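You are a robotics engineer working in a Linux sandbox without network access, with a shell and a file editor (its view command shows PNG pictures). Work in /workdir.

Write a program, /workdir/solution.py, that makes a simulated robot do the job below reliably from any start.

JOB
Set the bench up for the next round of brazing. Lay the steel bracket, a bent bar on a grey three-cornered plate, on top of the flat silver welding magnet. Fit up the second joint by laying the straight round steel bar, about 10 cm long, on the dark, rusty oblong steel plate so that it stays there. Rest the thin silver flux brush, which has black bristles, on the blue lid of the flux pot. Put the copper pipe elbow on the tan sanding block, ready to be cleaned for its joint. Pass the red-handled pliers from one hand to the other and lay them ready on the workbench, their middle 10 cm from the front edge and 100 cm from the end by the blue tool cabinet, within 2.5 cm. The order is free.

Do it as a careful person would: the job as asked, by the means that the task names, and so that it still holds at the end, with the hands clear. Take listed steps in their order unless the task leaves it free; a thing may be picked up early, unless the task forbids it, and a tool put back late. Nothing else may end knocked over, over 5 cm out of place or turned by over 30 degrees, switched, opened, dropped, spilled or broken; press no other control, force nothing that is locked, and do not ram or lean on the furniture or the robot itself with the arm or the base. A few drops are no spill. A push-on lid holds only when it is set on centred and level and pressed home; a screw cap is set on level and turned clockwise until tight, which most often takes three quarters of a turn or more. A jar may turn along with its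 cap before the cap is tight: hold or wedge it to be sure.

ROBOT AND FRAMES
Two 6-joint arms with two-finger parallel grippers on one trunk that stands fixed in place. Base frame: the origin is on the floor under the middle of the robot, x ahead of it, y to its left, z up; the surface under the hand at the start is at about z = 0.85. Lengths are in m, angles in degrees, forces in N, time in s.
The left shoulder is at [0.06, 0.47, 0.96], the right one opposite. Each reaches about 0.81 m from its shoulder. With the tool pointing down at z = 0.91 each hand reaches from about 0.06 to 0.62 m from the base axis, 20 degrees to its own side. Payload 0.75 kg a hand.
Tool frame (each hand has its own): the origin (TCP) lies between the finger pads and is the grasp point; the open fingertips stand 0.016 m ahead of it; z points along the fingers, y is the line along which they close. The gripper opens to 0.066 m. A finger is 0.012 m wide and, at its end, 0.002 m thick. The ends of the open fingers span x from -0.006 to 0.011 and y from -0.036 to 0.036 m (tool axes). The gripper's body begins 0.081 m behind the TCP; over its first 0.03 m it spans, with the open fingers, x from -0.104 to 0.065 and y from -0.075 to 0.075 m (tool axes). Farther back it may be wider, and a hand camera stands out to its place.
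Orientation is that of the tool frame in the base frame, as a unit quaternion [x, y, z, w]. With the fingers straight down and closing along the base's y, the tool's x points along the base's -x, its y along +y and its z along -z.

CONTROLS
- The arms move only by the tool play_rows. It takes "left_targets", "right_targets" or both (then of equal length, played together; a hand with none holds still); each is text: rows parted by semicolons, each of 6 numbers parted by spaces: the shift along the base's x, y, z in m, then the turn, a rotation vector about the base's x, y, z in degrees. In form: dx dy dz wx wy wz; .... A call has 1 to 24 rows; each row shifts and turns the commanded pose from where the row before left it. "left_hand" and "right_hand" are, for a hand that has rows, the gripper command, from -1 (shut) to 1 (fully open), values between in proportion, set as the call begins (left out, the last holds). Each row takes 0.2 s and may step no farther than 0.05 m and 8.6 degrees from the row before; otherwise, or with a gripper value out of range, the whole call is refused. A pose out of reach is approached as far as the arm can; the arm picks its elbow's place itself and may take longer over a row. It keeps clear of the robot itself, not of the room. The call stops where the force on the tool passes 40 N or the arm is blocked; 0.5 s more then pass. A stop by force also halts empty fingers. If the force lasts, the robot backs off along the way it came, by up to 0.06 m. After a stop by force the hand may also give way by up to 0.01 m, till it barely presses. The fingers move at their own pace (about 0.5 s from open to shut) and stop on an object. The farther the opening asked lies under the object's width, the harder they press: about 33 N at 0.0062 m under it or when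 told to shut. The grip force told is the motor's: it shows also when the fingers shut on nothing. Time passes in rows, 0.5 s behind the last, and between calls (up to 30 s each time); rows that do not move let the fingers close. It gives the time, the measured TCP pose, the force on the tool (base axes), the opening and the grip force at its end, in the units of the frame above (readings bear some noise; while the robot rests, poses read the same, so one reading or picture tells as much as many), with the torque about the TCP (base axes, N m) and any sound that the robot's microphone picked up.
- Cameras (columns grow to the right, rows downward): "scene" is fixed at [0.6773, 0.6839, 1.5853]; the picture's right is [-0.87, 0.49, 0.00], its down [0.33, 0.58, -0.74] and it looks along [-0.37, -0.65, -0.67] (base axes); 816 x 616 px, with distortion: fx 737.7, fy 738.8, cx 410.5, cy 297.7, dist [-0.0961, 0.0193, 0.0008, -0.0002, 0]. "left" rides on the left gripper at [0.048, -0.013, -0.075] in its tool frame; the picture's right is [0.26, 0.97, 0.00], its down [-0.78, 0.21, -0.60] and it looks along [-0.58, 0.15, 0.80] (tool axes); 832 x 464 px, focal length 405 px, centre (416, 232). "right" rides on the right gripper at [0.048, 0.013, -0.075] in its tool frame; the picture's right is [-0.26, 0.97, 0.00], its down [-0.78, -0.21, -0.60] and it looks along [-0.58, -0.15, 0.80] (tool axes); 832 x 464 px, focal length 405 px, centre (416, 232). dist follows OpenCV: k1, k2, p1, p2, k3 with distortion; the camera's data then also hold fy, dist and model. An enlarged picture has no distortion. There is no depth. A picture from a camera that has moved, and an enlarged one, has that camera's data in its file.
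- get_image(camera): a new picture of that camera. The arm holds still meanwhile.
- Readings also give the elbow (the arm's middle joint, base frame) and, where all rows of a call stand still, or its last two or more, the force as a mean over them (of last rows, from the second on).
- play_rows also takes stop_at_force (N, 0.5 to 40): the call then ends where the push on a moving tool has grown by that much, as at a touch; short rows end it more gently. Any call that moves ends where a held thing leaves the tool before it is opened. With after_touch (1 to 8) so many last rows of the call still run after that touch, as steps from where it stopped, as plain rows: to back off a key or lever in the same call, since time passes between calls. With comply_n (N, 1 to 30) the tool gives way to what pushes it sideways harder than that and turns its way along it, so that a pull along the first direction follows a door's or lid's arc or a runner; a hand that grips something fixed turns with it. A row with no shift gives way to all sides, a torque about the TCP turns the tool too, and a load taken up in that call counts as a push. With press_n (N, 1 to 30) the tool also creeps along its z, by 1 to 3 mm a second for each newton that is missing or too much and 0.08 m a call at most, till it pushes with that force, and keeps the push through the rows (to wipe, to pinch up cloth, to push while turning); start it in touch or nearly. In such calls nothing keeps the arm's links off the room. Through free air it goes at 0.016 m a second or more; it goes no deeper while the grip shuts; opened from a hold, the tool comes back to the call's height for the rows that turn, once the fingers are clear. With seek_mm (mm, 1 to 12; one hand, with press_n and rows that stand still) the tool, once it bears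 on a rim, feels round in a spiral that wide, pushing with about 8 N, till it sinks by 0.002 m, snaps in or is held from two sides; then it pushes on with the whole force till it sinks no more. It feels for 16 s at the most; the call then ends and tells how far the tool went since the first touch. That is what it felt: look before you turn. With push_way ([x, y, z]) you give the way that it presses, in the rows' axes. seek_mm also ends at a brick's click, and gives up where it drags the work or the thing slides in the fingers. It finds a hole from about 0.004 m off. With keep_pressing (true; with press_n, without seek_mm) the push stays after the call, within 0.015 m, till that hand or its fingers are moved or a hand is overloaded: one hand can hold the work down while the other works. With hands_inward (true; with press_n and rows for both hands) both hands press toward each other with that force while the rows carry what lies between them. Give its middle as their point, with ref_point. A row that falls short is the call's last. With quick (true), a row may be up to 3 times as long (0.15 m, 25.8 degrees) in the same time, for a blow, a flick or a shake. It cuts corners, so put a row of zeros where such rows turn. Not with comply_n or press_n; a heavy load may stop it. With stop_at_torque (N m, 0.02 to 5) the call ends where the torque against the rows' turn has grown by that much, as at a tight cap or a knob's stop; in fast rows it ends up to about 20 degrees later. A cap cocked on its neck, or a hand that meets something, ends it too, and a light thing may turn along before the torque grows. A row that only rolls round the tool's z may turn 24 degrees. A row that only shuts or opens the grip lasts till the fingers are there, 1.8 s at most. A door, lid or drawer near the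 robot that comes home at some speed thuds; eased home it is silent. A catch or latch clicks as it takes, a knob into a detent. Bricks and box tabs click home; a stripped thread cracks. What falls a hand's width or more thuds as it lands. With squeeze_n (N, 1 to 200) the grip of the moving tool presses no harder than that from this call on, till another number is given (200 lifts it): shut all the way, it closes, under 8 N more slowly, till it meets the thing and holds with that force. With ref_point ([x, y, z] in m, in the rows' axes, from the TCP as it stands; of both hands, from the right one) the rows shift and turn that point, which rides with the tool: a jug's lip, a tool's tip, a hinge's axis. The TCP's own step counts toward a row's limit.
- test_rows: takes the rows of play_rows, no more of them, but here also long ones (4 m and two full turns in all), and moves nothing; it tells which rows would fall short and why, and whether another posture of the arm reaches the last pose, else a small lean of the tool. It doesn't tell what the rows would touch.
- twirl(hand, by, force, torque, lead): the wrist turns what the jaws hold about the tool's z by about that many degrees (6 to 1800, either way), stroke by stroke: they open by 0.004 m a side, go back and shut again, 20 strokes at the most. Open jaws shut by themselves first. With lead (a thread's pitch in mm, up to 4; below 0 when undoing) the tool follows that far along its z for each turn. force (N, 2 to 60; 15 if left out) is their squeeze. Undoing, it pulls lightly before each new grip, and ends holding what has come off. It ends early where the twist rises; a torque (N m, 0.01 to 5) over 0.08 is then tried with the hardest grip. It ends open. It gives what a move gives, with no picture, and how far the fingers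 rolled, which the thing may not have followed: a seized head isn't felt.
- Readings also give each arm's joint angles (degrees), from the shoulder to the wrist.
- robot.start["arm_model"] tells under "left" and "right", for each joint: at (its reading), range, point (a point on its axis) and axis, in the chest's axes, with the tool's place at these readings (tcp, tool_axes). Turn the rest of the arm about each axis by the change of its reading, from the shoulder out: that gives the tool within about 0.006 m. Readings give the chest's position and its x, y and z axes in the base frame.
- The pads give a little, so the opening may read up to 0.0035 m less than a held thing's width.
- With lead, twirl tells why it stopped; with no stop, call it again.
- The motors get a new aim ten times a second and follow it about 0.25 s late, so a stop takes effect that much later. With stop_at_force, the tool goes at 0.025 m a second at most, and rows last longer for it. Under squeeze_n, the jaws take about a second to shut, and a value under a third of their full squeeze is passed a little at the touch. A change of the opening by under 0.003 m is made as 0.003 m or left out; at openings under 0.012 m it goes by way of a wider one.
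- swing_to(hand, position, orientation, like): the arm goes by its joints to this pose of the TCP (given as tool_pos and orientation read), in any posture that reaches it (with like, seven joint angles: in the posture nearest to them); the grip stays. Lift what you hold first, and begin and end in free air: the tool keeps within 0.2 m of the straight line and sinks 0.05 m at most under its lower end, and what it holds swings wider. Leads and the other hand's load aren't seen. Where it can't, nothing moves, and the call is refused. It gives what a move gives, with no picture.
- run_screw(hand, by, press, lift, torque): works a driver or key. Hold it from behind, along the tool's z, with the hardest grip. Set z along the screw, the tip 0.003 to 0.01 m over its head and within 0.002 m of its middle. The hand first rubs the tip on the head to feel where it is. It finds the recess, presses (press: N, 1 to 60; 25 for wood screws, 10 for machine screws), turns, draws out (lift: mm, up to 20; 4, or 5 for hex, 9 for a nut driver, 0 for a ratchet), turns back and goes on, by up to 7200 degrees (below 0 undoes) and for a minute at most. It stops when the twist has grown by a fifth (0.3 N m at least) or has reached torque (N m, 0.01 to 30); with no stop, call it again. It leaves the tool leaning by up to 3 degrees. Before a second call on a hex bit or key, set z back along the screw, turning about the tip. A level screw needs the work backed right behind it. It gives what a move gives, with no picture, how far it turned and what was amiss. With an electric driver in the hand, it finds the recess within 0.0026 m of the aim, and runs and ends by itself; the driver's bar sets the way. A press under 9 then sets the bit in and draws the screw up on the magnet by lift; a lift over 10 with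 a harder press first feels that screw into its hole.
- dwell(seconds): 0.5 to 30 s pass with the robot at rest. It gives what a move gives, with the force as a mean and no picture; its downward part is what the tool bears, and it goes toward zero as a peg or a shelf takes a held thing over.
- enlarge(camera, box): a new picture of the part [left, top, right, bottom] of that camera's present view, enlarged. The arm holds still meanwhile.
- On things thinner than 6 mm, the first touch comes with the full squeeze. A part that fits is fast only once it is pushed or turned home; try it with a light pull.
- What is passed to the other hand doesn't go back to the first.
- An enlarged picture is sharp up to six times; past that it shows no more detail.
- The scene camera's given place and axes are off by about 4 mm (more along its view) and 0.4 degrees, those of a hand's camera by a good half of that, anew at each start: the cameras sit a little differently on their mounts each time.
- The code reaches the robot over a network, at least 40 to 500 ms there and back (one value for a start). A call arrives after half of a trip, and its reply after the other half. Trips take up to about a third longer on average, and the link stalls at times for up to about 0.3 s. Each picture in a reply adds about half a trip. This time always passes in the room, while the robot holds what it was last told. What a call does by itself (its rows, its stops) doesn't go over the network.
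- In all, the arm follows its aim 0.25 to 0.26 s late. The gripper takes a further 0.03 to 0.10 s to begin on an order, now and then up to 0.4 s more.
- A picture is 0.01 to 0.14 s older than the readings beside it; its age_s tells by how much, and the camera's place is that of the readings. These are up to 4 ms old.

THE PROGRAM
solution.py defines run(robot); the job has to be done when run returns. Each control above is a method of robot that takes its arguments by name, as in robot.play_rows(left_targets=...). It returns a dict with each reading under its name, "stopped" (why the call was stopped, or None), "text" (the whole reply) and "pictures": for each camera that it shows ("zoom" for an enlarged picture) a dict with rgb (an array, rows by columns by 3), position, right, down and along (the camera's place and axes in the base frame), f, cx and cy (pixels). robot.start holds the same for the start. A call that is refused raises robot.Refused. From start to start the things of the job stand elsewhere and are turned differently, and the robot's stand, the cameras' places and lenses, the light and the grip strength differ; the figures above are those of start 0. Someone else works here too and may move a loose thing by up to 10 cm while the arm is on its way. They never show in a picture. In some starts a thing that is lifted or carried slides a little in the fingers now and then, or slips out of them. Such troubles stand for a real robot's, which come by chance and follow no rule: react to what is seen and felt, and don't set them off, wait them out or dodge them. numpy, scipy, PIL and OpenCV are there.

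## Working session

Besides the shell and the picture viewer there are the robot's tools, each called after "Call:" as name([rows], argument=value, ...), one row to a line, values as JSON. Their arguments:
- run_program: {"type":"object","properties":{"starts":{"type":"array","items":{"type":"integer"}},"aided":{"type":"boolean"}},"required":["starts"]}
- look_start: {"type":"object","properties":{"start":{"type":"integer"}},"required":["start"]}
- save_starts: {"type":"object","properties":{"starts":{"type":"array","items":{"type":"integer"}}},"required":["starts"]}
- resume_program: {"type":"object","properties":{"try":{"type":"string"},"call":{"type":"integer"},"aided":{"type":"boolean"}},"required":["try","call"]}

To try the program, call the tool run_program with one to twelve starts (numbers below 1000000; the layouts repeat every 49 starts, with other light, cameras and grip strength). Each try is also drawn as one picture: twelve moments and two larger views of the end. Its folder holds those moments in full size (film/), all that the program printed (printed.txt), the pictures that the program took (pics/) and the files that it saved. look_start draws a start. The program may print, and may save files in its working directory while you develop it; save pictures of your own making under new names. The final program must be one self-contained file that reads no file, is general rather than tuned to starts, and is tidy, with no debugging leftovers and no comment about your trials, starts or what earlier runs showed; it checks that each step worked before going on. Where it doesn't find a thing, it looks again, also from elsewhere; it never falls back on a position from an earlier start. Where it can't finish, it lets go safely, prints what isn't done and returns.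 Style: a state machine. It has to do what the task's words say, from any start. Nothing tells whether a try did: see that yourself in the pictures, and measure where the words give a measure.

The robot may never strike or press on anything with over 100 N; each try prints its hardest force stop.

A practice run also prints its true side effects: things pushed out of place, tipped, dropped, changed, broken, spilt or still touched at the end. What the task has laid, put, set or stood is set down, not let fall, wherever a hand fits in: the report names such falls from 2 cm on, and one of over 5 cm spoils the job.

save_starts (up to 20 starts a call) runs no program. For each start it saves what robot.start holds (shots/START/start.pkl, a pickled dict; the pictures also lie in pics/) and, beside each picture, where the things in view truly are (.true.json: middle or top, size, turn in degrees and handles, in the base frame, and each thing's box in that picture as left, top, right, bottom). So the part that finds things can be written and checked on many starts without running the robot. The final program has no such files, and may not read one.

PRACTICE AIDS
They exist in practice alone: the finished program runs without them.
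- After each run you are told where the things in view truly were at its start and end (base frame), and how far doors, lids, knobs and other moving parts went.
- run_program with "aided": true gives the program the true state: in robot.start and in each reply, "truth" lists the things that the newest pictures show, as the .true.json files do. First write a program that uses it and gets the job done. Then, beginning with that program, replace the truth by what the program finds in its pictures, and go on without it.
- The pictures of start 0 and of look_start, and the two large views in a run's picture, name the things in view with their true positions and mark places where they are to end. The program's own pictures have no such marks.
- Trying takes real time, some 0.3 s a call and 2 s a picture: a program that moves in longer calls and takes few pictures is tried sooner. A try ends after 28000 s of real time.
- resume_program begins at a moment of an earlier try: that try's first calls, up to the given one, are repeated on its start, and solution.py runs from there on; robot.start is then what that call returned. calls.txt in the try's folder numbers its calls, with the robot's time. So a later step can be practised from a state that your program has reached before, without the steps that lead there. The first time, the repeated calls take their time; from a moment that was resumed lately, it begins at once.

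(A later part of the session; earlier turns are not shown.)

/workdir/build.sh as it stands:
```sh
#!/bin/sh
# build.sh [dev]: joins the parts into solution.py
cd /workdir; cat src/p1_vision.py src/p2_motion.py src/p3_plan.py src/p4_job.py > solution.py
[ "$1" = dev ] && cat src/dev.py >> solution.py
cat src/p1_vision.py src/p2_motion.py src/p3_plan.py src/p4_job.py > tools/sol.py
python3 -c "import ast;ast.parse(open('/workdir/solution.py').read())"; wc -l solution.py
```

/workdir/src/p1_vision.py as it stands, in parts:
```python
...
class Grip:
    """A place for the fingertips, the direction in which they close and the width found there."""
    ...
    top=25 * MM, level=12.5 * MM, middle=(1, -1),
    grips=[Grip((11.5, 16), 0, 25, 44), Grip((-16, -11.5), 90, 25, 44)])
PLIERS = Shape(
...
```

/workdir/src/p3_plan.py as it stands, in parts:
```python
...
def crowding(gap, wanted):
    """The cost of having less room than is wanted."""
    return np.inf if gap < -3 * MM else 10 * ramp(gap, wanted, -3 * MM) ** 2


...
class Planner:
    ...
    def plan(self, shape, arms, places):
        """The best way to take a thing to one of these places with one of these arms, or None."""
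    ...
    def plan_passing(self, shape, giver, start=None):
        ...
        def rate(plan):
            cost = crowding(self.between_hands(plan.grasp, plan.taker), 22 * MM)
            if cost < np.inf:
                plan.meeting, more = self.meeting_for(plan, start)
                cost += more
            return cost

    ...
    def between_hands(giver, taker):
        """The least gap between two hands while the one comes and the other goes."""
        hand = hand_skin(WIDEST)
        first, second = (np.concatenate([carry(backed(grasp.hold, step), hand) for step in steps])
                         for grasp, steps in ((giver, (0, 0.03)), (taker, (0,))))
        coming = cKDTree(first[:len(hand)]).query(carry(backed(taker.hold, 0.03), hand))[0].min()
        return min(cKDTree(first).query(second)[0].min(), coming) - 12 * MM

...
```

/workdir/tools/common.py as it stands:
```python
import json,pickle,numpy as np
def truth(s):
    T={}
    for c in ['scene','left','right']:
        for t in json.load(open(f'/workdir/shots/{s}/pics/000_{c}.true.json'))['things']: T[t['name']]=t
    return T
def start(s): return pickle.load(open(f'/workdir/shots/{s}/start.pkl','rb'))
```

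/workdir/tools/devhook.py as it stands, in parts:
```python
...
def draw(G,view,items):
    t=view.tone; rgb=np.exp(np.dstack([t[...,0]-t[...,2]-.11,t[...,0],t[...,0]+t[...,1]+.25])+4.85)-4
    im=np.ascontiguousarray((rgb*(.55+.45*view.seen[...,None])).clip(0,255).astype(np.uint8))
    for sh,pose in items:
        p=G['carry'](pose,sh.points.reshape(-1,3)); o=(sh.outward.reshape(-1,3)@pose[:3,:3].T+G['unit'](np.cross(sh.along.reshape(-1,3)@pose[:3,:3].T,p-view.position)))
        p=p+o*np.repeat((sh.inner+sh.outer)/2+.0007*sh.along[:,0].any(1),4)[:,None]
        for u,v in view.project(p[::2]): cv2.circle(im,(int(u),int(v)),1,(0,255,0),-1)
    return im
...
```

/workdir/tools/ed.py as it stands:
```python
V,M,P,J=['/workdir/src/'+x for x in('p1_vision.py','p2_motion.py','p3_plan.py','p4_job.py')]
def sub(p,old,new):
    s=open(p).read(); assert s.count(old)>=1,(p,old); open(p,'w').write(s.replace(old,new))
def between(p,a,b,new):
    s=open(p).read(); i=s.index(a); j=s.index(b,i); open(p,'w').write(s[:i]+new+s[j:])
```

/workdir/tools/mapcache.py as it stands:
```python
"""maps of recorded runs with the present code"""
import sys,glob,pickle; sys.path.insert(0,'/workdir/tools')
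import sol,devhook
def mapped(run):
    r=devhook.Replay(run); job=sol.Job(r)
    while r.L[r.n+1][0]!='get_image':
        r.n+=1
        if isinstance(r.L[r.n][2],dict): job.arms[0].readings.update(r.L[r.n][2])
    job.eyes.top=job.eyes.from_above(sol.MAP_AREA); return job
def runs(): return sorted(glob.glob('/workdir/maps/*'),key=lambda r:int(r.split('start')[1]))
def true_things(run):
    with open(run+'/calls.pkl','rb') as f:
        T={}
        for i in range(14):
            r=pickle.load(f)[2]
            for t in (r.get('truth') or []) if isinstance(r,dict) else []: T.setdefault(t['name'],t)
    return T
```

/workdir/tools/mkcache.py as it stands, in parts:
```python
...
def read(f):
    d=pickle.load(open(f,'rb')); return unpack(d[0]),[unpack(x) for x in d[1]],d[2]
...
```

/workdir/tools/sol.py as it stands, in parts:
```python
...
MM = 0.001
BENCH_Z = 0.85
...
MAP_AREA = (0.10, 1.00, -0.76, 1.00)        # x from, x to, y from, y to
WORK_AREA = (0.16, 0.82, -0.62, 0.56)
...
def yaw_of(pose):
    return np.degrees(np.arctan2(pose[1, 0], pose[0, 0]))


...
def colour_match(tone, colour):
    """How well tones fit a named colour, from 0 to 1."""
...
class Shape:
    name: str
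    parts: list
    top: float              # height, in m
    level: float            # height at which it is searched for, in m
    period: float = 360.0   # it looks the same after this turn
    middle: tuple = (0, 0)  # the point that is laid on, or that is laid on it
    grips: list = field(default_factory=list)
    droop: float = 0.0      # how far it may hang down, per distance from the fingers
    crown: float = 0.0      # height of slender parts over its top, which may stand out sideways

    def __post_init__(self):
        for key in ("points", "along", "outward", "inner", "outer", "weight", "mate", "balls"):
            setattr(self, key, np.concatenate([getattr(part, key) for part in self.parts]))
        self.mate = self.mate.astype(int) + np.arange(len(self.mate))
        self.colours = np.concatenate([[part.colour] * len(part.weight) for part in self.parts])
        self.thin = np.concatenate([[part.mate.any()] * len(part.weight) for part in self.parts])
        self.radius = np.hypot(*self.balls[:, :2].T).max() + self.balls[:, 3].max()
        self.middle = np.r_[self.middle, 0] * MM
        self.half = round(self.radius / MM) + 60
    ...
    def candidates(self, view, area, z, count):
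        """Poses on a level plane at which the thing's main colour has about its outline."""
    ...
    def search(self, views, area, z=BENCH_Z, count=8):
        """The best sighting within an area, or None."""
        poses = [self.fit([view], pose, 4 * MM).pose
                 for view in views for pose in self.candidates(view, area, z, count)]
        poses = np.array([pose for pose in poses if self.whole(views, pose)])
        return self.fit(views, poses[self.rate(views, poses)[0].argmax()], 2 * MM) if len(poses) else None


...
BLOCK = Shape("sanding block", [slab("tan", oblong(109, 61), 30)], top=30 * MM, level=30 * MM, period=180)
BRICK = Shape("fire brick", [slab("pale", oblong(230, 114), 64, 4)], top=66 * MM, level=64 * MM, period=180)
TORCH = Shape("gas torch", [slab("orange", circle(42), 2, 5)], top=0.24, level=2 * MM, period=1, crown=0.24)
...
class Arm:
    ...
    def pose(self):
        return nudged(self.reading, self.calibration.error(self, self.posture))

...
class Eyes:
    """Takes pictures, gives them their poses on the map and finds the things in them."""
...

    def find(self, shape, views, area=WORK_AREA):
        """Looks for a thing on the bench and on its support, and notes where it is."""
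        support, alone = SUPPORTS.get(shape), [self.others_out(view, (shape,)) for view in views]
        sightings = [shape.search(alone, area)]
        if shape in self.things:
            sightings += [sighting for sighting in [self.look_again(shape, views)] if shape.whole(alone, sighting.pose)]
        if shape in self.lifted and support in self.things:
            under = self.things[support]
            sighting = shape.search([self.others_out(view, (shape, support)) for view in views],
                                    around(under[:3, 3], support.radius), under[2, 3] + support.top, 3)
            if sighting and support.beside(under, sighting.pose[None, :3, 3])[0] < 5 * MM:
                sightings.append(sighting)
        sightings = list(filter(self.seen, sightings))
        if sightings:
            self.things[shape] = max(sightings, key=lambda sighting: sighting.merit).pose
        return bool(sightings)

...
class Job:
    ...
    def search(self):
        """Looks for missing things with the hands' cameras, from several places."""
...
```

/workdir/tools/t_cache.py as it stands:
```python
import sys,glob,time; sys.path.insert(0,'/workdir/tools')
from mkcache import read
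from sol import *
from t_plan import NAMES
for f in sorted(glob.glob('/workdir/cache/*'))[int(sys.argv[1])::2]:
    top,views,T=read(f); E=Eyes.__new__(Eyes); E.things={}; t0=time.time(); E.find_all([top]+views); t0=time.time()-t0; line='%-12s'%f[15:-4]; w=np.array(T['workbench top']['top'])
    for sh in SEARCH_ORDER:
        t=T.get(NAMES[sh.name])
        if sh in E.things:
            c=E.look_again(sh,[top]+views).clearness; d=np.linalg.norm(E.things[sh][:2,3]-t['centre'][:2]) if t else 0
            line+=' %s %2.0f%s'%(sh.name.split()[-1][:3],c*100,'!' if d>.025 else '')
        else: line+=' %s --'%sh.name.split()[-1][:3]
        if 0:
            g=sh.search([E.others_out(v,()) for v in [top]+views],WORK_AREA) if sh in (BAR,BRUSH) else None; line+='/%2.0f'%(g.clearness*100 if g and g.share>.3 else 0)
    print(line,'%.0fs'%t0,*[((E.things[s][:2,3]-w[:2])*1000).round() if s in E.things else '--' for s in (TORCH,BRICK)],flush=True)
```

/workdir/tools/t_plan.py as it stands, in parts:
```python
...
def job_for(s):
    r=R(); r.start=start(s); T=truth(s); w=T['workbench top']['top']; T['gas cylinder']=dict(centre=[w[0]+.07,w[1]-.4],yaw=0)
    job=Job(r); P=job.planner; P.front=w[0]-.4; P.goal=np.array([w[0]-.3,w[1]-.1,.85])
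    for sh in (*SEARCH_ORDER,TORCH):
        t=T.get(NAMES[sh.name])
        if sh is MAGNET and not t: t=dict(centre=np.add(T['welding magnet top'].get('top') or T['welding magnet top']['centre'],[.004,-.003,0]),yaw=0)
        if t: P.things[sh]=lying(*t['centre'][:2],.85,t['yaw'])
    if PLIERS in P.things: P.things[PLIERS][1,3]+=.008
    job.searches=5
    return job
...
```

```bash
cd /workdir; python3 - <<'E'
import sys; sys.path.insert(0,'tools')
from ed import *
sub(V,'grips=[Grip((11.5, 16), 0, 25, 44), Grip((-16, -11.5), 90, 25, 44)])','grips=[Grip((11.5, 16), 0, 24, 44), Grip((-16, -11.5), 90, 24, 44)])')
E
./build.sh dev; sed -i 's/E.things={};/E.things={}; E.lifted=set();/' tools/t_cache.py; (timeout 570 python3 tools/t_cache.py 0 > /tmp/c0.txt 2>&1 & timeout 570 python3 tools/t_cache.py 1 > /tmp/c1.txt 2>&1; wait); sort /tmp/c0.txt /tmp/c1.txt
```

```text
1878 solution.py
016_start2   pot 81 blo 69 pli 76 mag 75 bri 56 pla 76 bra 66 elb 78 bru 76 bar 80 18s [  70. -404.] [ 39. 393.]
016_start20  pot 79 blo 67 pli 74 mag 75 bri 58 pla 73 bra 66 elb 66 bru 71 bar 73 20s [  58. -402.] [ 26. 262.]
016_start23  pot 83 blo 74 pli 77 mag 78 bri 64 pla 74 bra 63 elb 74 bru 81 bar 75 23s [  64. -382.] [138. 348.]
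016_start5   pot 81 blo 75 pli 77 mag 77 bri 64 pla 76 bra 72 elb 77 bru 81 bar 82 20s [  76. -408.] [ 38. 411.]
016_start7   pot 81 blo 76 pli 78 mag 76 bri 55 pla 74 bra 61 elb 64 bru 72 bar 74 21s [  88. -408.] [ 49. 430.]
016_start8   pot 82 blo 76 pli 77 mag 78 bri 69 pla 73 bra 64 elb 71 bru 79 bar 70 18s [  70. -394.] [140. 341.]
017_start10  pot 82 blo 74 pli 77 mag 81 bri -- pla 73 bra 68 elb 75 bru 68 bar 70 18s [  70. -400.] --
017_start11  pot 82 blo 78 pli 79 mag 77 bri 68 pla 74 bra 68 elb 77 bru 78 bar 74 21s [  82. -402.] [ 99. 341.]
017_start13  pot 81 blo 69 pli 73 mag 77 bri 71 pla 73 bra 68 elb 72 bru 77 bar 78 18s [  64. -406.] [214. 340.]
017_start14  pot 81 blo 77 pli 78 mag 78 bri 69 pla 78 bra 65 elb 70 bru 79 bar 79 20s [  70. -396.] [ 37. 299.]
017_start17  pot 84 blo 78 pli 77 mag 83 bri -- pla 72 bra 69 elb 72 bru 77 bar 71 21s [  70. -400.] --
017_start18  pot 82 blo 78 pli 76 mag 81 bri 62 pla 78 bra 66 elb 75 bru 78 bar 71 18s [  74. -398.] [  4. 341.]
017_start22  pot 82 blo 68 pli 73 mag 78 bri 70 pla 75 bra 66 elb 76 bru 67 bar 78 20s [  64. -400.] [188. 346.]
017_start9   pot 81 blo 76 pli 77 mag 78 bri 62 pla 79 bra 67 elb 80 bru 80 bar 78 20s [  68. -408.] [ 37. 309.]
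018_start12  pot 82 blo 74 pli 74 mag 75 bri 64 pla 76 bra 65 elb 74 bru 69 bar 78 31s [  64. -388.] [156. 345.]
018_start15  pot 83 blo 76 pli 79 mag 78 bri 61 pla 73 bra 68 elb 70 bru 72 bar 79 30s [  76. -408.] [137. 339.]
018_start16  pot 81 blo 75 pli 77 mag 78 bri 62 pla 75 bra 67 elb 75 bru 75 bar 73 31s [  64. -394.] [ 37. 291.]
018_start19  pot 83 blo 75 pli 77 mag 82 bri 65 pla 76 bra 69 elb 74 bru 75 bar 76 31s [  76. -400.] [161. 339.]
018_start21  pot 81 blo 73 pli 73 mag 77 bri 56 pla 73 bra 66 elb 74 bru 68 bar 78 27s [  58. -400.] [131. 338.]
018_start24  pot 80 blo 74 pli 76 mag 77 bri 65 pla 78 bra 63 elb 71 bru 71 bar 76 26s [  70. -418.] [113. 332.]
018_start25  pot 81 blo 74 pli 77 mag 75 bri 54 pla 70 bra 70 elb 70 bru 78 bar 73 31s [  62. -404.] [ 88. 319.]
018_start26  pot 81 blo 75 pli 76 mag 78 bri 69 pla 78 bra 66 elb 77 bru 74 bar 73 27s [  64. -408.] [ 90. 340.]
018_start27  pot 82 blo 70 pli 76 mag 82 bri 74 pla 68 bra 70 elb 73 bru 73 bar 75 26s [  64. -406.] [216. 338.]
018_start28  pot 80 blo 72 pli 76 mag 74 bri 67 pla 76 bra 64 elb 64 bru 74 bar 74 31s [  62. -402.] [ 40. 298.]
018_start30  pot 82 blo 76 pli 75 mag 78 bri 58 pla 78 bra 67 elb 77 bru 79 bar 76 29s [  62. -408.] [105. 335.]
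018_start32  pot 81 blo 76 pli 77 mag 76 bri 69 pla 76 bra 64 elb 67 bru 78 bar 75 28s [  70. -394.] [108. 348.]
020_start33  pot 77 blo 74 pli 78 mag 75 bri 61 pla 72 bra 68 elb 69 bru 77 bar 74 27s [  70. -414.] [ 39. 425.]
020_start34  pot 79 blo 75 pli 78 mag 74 bri 68 pla 76 bra 64 elb 70 bru 75 bar 67 30s [  70. -398.] [ 39. 381.]
020_start35  pot 83 blo 73 pli 74 mag 80 bri -- pla 73 bra 69 elb 74 bru 78 bar 76 26s [  70. -382.] --
020_start36  pot 80 blo 73 pli 77 mag 77 bri 63 pla 75 bra 65 elb 69 bru 72 bar 73 25s [  70. -396.] [ 83. 343.]
020_start37  pot 82 blo 76 pli 76 mag 79 bri 63 pla 77 bra 68 elb 76 bru 75 bar 79 26s [  76. -402.] [ 98. 344.]
020_start38  pot 83 blo 73 pli 75 mag 78 bri -- pla 70 bra 65 elb 73 bru 77 bar 75 28s [  64. -388.] --
020_start39  pot 83 blo 65 pli 75 mag 74 bri 63 pla 75 bra 61 elb 78 bru 69 bar 70 25s [  70. -388.] [220. 346.]
```

```bash
cd /workdir; grep -h "fire brick" runs/020_start3[58]/log.txt runs/017_start1[07]/log.txt; python3 tools/vw.py runs/020_start35 15 17 && cp /tmp/vw.png /tmp/vw1.png; python3 tools/vw.py runs/020_start38 15 17; python3 -c "
import cv2,numpy as np
cv2.imwrite('/tmp/vw.png',np.vstack([cv2.imread('/tmp/vw1.png'),cv2.imread('/tmp/vw.png')]))"
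```

```text
13|   search fire brick c0.40 s0.72 m0.07 (763.2 347.6 0.0 y94)
21|   search fire brick c0.40 s0.72 m0.07 (763.2 347.6 0.0 y94)
13|   search fire brick c0.75 s1.00 m0.45 (785.8 339.5 0.0 y94)
17|   again fire brick c0.65 s1.28 d0.9
17|   search fire brick c0.65 s1.28 m0.44 (785.4 340.1 0.0 y94)
13|   search fire brick c0.62 s1.00 m0.32 (777.9 330.1 0.0 y94)
17|   again fire brick c0.63 s1.00 d0.5
17|   search fire brick c0.62 s1.00 m0.32 (777.9 330.1 0.0 y94)
```

View /tmp/vw.png

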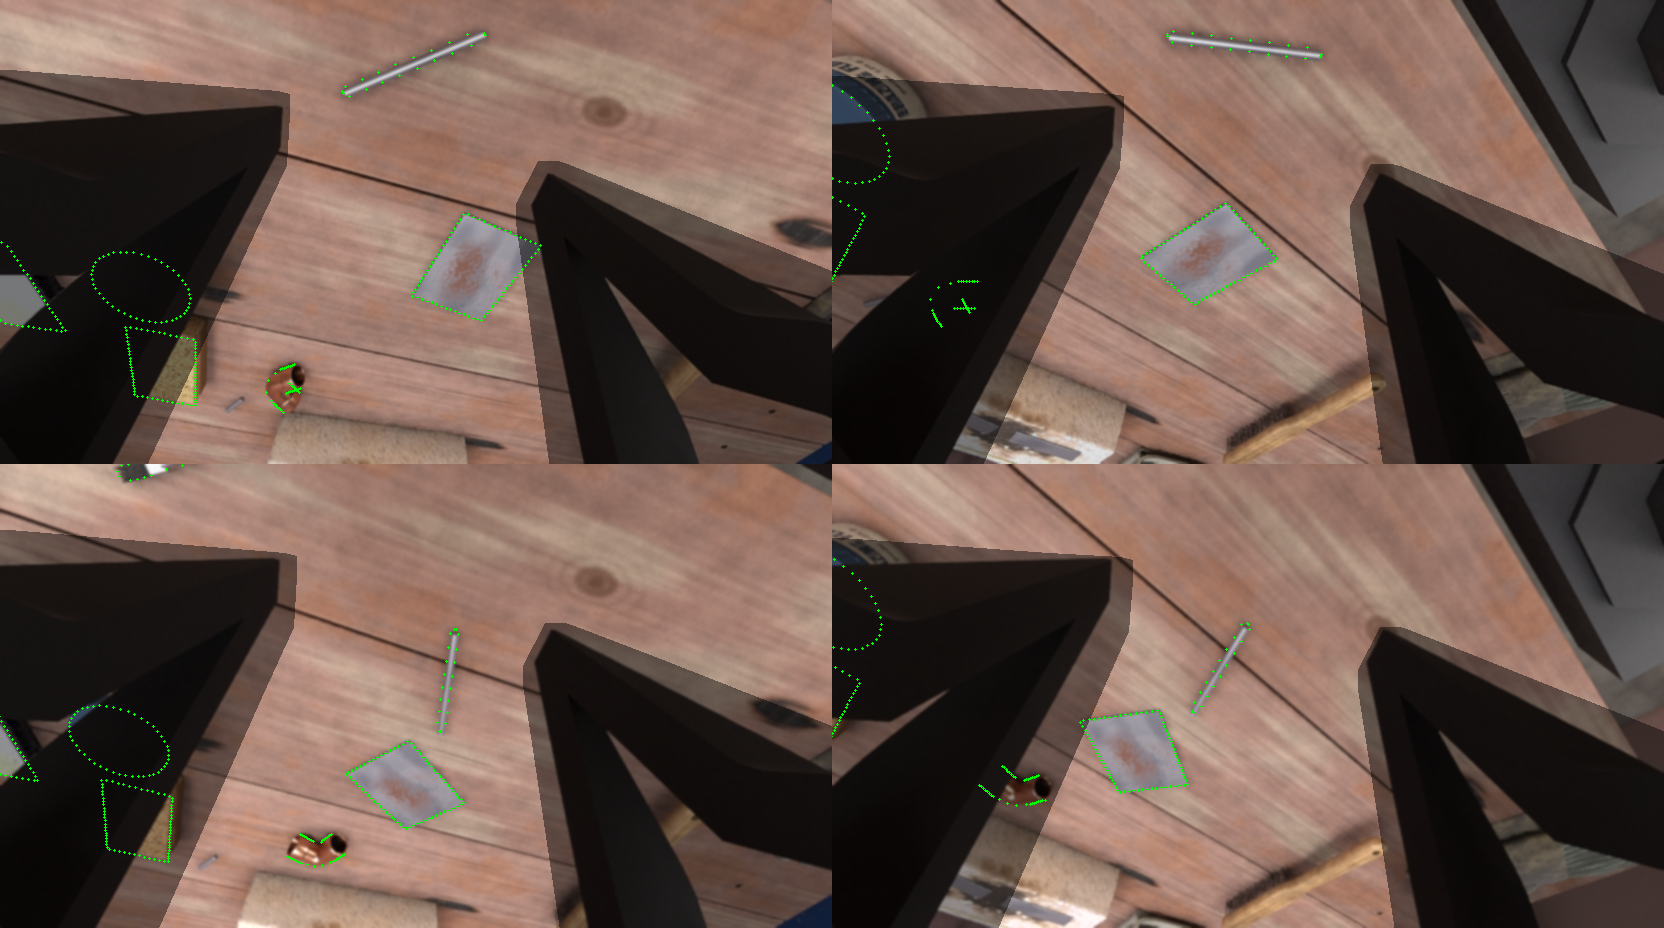

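```bash
cd /workdir; cat > /tmp/b.py <<'E'
import sys; sys.path.insert(0,'/workdir/tools')
from mkcache import read
from sol import *
import sol,devhook
ims=[]
for n in ('017_start10','017_start17','020_start35','020_start38'):
    top,views,T=read(f'/workdir/cache/{n}.pkl')
    for area in (WORK_AREA,MAP_AREA):
        c=BRICK.candidates(top,area,BENCH_Z,8); print(n,[(p[:2,3].round(3).tolist(),round(yaw_of(p))) for p in c])
        s=BRICK.search([top],area); print('  ',s and (s.pose[:2,3],s.clearness,s.share))
    im=devhook.draw(vars(sol),top,[(BRICK,s.pose)] if s else [])[450:900,800:1400]
    m=colour_match(top.tone,'pale')[450:900,800:1400]; ims.append(np.hstack([im,np.dstack([np.uint8(m*255)]*3)]))
cv2.imwrite('/tmp/vw.png',cv2.resize(np.vstack(ims),None,fx=.7,fy=.7))
E
python3 /tmp/b.py
```

```text
017_start10 [([0.762, 0.338], 90), ([0.706, 0.394], 0), ([0.706, 0.282], 0), ([0.53, -0.03], 144), ([0.674, -0.078], 3), ([0.762, 0.214], 90), ([0.762, 0.466], 90), ([0.502, -0.07], 174)]
   (array([0.769145, 0.338   ]), np.float64(0.45656441115363555), np.float64(0.9999999999999999))
017_start10 [([0.786, 0.338], 93), ([0.878, -0.302], 90), ([0.934, -0.246], 0), ([0.73, 0.278], 6), ([0.818, -0.274], 51), ([0.794, 0.214], 93), ([0.85, 0.29], 6), ([0.722, 0.39], 6)]
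   (array([0.78576125, 0.33926125]), np.float64(0.7476251018872737), np.float64(0.9999999999999999))
017_start17 [([0.758, 0.33], 90), ([0.702, 0.274], 3), ([0.702, 0.386], 0), ([0.522, -0.026], 150), ([0.634, 0.378], 42), ([0.762, 0.206], 90), ([0.53, -0.074], 3), ([0.622, -0.13], 108)]
   (array([0.7607675 , 0.33015121]), np.float64(0.4037561339863427), np.float64(0.9999999999999999))
017_start17 [([0.778, 0.33], 93), ([0.722, 0.27], 6), ([0.786, 0.206], 93), ([0.714, 0.378], 6), ([0.842, 0.286], 6), ([0.522, -0.026], 150), ([0.834, 0.39], 3), ([0.634, 0.378], 42)]
   (array([0.77763875, 0.33130117]), np.float64(0.630994879877057), np.float64(0.9999999999999999))
020_start35 [([0.758, 0.35], 90), ([0.706, 0.294], 0), ([0.406, 0.422], 171), ([0.702, 0.362], 0), ([0.762, 0.218], 90), ([0.546, 0.402], 174), ([0.494, 0.466], 84), ([0.518, 0.03], 144)]
   (array([0.76307873, 0.34779807]), np.float64(0.40337033215820967), np.float64(0.7209302325581396))
020_start35 [([0.874, -0.282], 90), ([0.778, 0.35], 93), ([0.934, -0.23], 0), ([0.938, -0.338], 0), ([0.814, -0.23], 0), ([0.818, -0.334], 0), ([0.906, -0.454], 90), ([0.722, 0.29], 3)]
   (array([0.78    , 0.348987]), np.float64(0.6474928962673563), np.float64(0.6976744186046512))
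020_start38 [([0.762, 0.342], 90), ([0.706, 0.29], 0), ([0.702, 0.358], 3), ([0.474, 0.41], 147), ([0.526, 0.034], 144), ([0.566, 0.45], 60), ([0.622, -0.078], 111), ([0.49, 0.33], 54)]
   (array([0.56974515, 0.44491413]), np.float64(0.3049842513057229), np.float64(0.6744186046511628))
020_start38 [([0.87, -0.286], 90), ([0.79, 0.346], 93), ([0.934, -0.338], 0), ([0.846, -0.234], 0), ([0.902, -0.418], 90), ([0.902, -0.166], 90), ([0.814, -0.338], 0), ([0.734, 0.286], 3)]
   (array([0.79085  , 0.3451875]), np.float64(0.6627350680339203), np.float64(0.813953488372093))
```

View /tmp/vw.png

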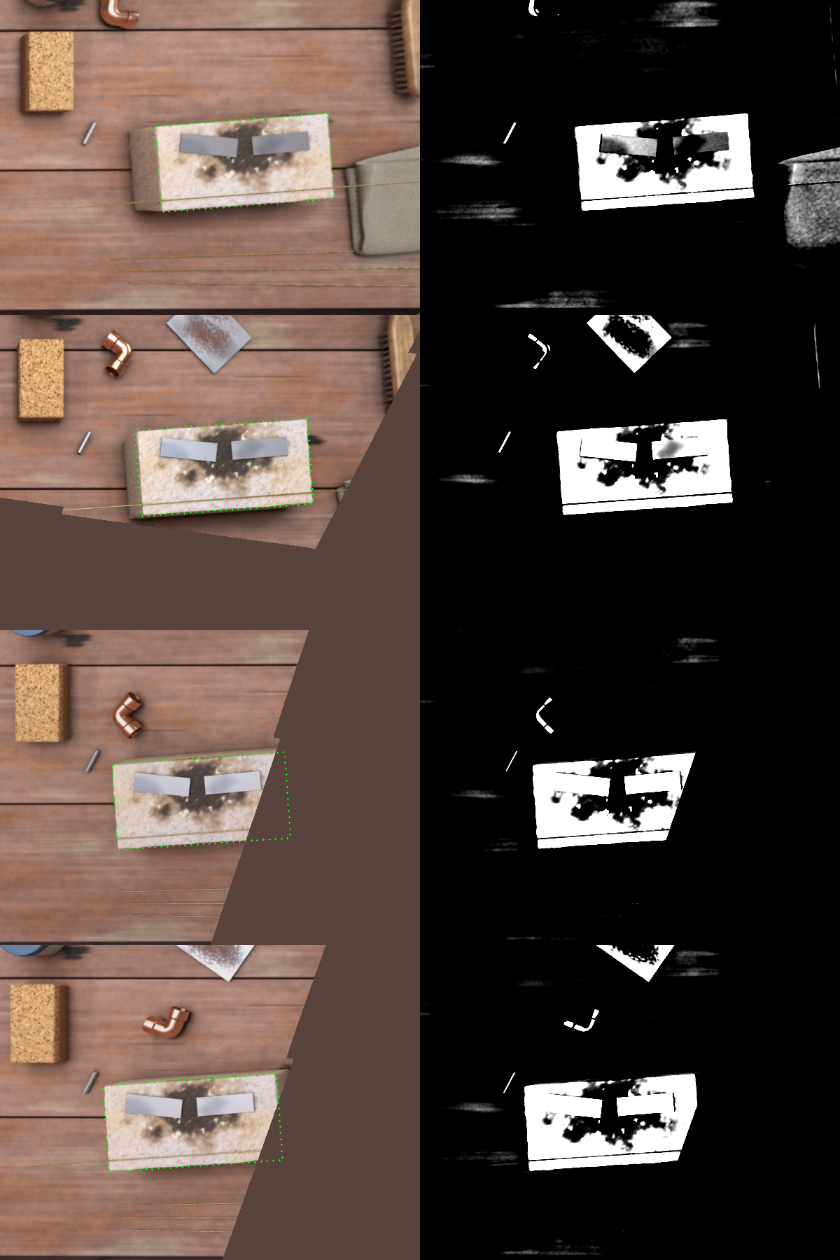

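```bash
cd /workdir; python3 - <<'E'
import sys; sys.path.insert(0,'tools')
from ed import *
sub(V,'''    crown: float = 0.0      # height of slender parts over its top, which may stand out sideways
''','''    crown: float = 0.0      # height of slender parts over its top, which may stand out sideways
    area: tuple = WORK_AREA
''')
sub(V,'''top=66 * MM, level=64 * MM, period=180)''','''top=66 * MM, level=64 * MM, period=180,
              area=(0.30, 0.96, -0.10, 0.70))''')
sub(J,'def find(self, shape, views, area=WORK_AREA):','def find(self, shape, views, area=None):')
sub(J,'sightings = [shape.search(alone, area)]','sightings = [shape.search(alone, area or shape.area)]')
E
./build.sh dev; cat > /tmp/b.py <<'E'
import sys,glob; sys.path.insert(0,'/workdir/tools')
from mkcache import read
from sol import *
for f in sorted(glob.glob('/workdir/cache/*')):
    top,views,T=read(f); E=Eyes.__new__(Eyes); E.things={}; E.lifted=set(); w=np.array(T['workbench top']['top'])
    E.find(BRICK,[top]+views) or E.find(BRICK,[top]); print(f[-8:-4],((E.things[BRICK][:2,3]-w[:2])*1000).round() if E.things else None,end='; ',flush=True)
E
python3 /tmp/b.py & (cd tools; python3 t_plan.py 8 19 26 37 28 39 | cut -c1-300); wait
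```

```text
1880 solution.py
art2 [ 39. 393.]; rt20 [ 26. 262.]; rt23 [138. 348.]; art5 [ 38. 411.]; art7 [ 49. 430.]; art8 [140. 341.]; rt10 [185. 340.]; rt11 [ 99. 341.]; rt13 [214. 340.]; rt14 [ 37. 299.]; rt17 [178. 331.]; rt18 [  4. 341.]; rt22 [188. 345.]; art9 [ 37. 309.]; rt12 [156. 345.]; rt15 [137. 339.]; rt16 [ 37. 291.]; rt19 [161. 339.]; rt21 [131. 338.]; rt24 [113. 332.]; rt25 [ 88. 319.]; rt26 [ 90. 340.]; rt27 [216. 338.]; rt28 [ 40. 298.]; rt30 [105. 335.]; rt32 [108. 348.]; rt33 [ 39. 425.]; rt34 [ 39. 381.]; rt35 [180. 349.]; rt36 [ 83. 343.]; rt37 [ 98. 344.]; rt38 [191. 345.]; rt39 [220. 346.]; 8  | cket 5.5 r g0 t34 l0 o24 x-0.5 |  bar 0.3 l g0 t0 l0 o26 | lbow 2.8 l g0 t34 l0 o44 | iers 6.6 r g2 t-24 l0 o66 > l g3 t42 l0 o66 h45 d19 | rush 0.6 l g0 t-12 l0 o26 15s 
19  | cket 5.8 r g0 t34 l0 o24 x-0.5 |  bar 0.1 l g0 t0 l0 o26 | iers 6.7 r g2 t-24 l0 o66 > l g3 t42 l0 o66 h45 d19 | rush 0.6 l g0 t12 l0 o26 SP562 | lbow 11.3 l g1 t-12 l10 o44 RELAY | lbow 2.8 l g1 t34 l0 o44 SP563 39s 
26  | cket 4.9 r g0 t24 l0 o24 x-0.4 |  bar 0.3 l g0 t0 l0 o26 | lbow 3.0 l g1 t42 l0 o44 | rush 0.9 r g0 t24 l0 o26 | iers 9.4 r g3 t-12 l0 o66 > l g2 t49 l0 o66 h45 d11 SP564 21s 
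37  | cket 5.1 r g0 t24 l0 o24 x-0.4 |  bar 0.1 l g0 t0 l0 o26 | lbow 1.7 l g1 t34 l0 o44 | rush 0.8 r g0 t24 l0 o26 | iers 9.2 r g2 t-24 l0 o66 > l g3 t49 l0 o66 h45 d27 SP562 21s 
28  | cket 4.3 r g0 t24 l0 o24 x-0.4 |  bar 0.3 l g0 t0 l0 o26 | lbow 5.4 l g1 t0 l0 o44 RELAY | lbow 2.2 r g0 t34 l0 o44 | rush 0.4 r g0 t12 l0 o26 | iers 8.3 r g0 t0 l0 o66 RELAY | iers 6.1 r g3 t-24 l0 o66 > l g2 t42 l0 o66 h45 d19 20s 
39  |  bar 0.4 l g0 t-12 l0 o26 | iers 6.5 r g2 t34 l0 o66 > l g3 t-34 l0 o66 h45 d19 | rush 2.9 l g0 t24 l0 o26 SP567 | lbow 12.2 l g0 t49 l0 o44 SP572 | cket 12.5 l g0 t34 l0 o24 x-0.5 SP563 RELAY | cket 7.5 r g0 t42 l0 o24 x-0.7 SP568 107s 
```

```bash
cd /workdir; python3 - <<'E'
import sys; sys.path.insert(0,'tools')
from ed import *
sub(P,'cost = crowding(self.between_hands(plan.grasp, plan.taker), 22 * MM)','cost = 2 * crowding(self.between_hands(plan.grasp, plan.taker), 22 * MM)')
E
./build.sh dev; rm -rf runs/018_start{15,16,19,21,24,25,30,32}
```

```text
1880 solution.py
```

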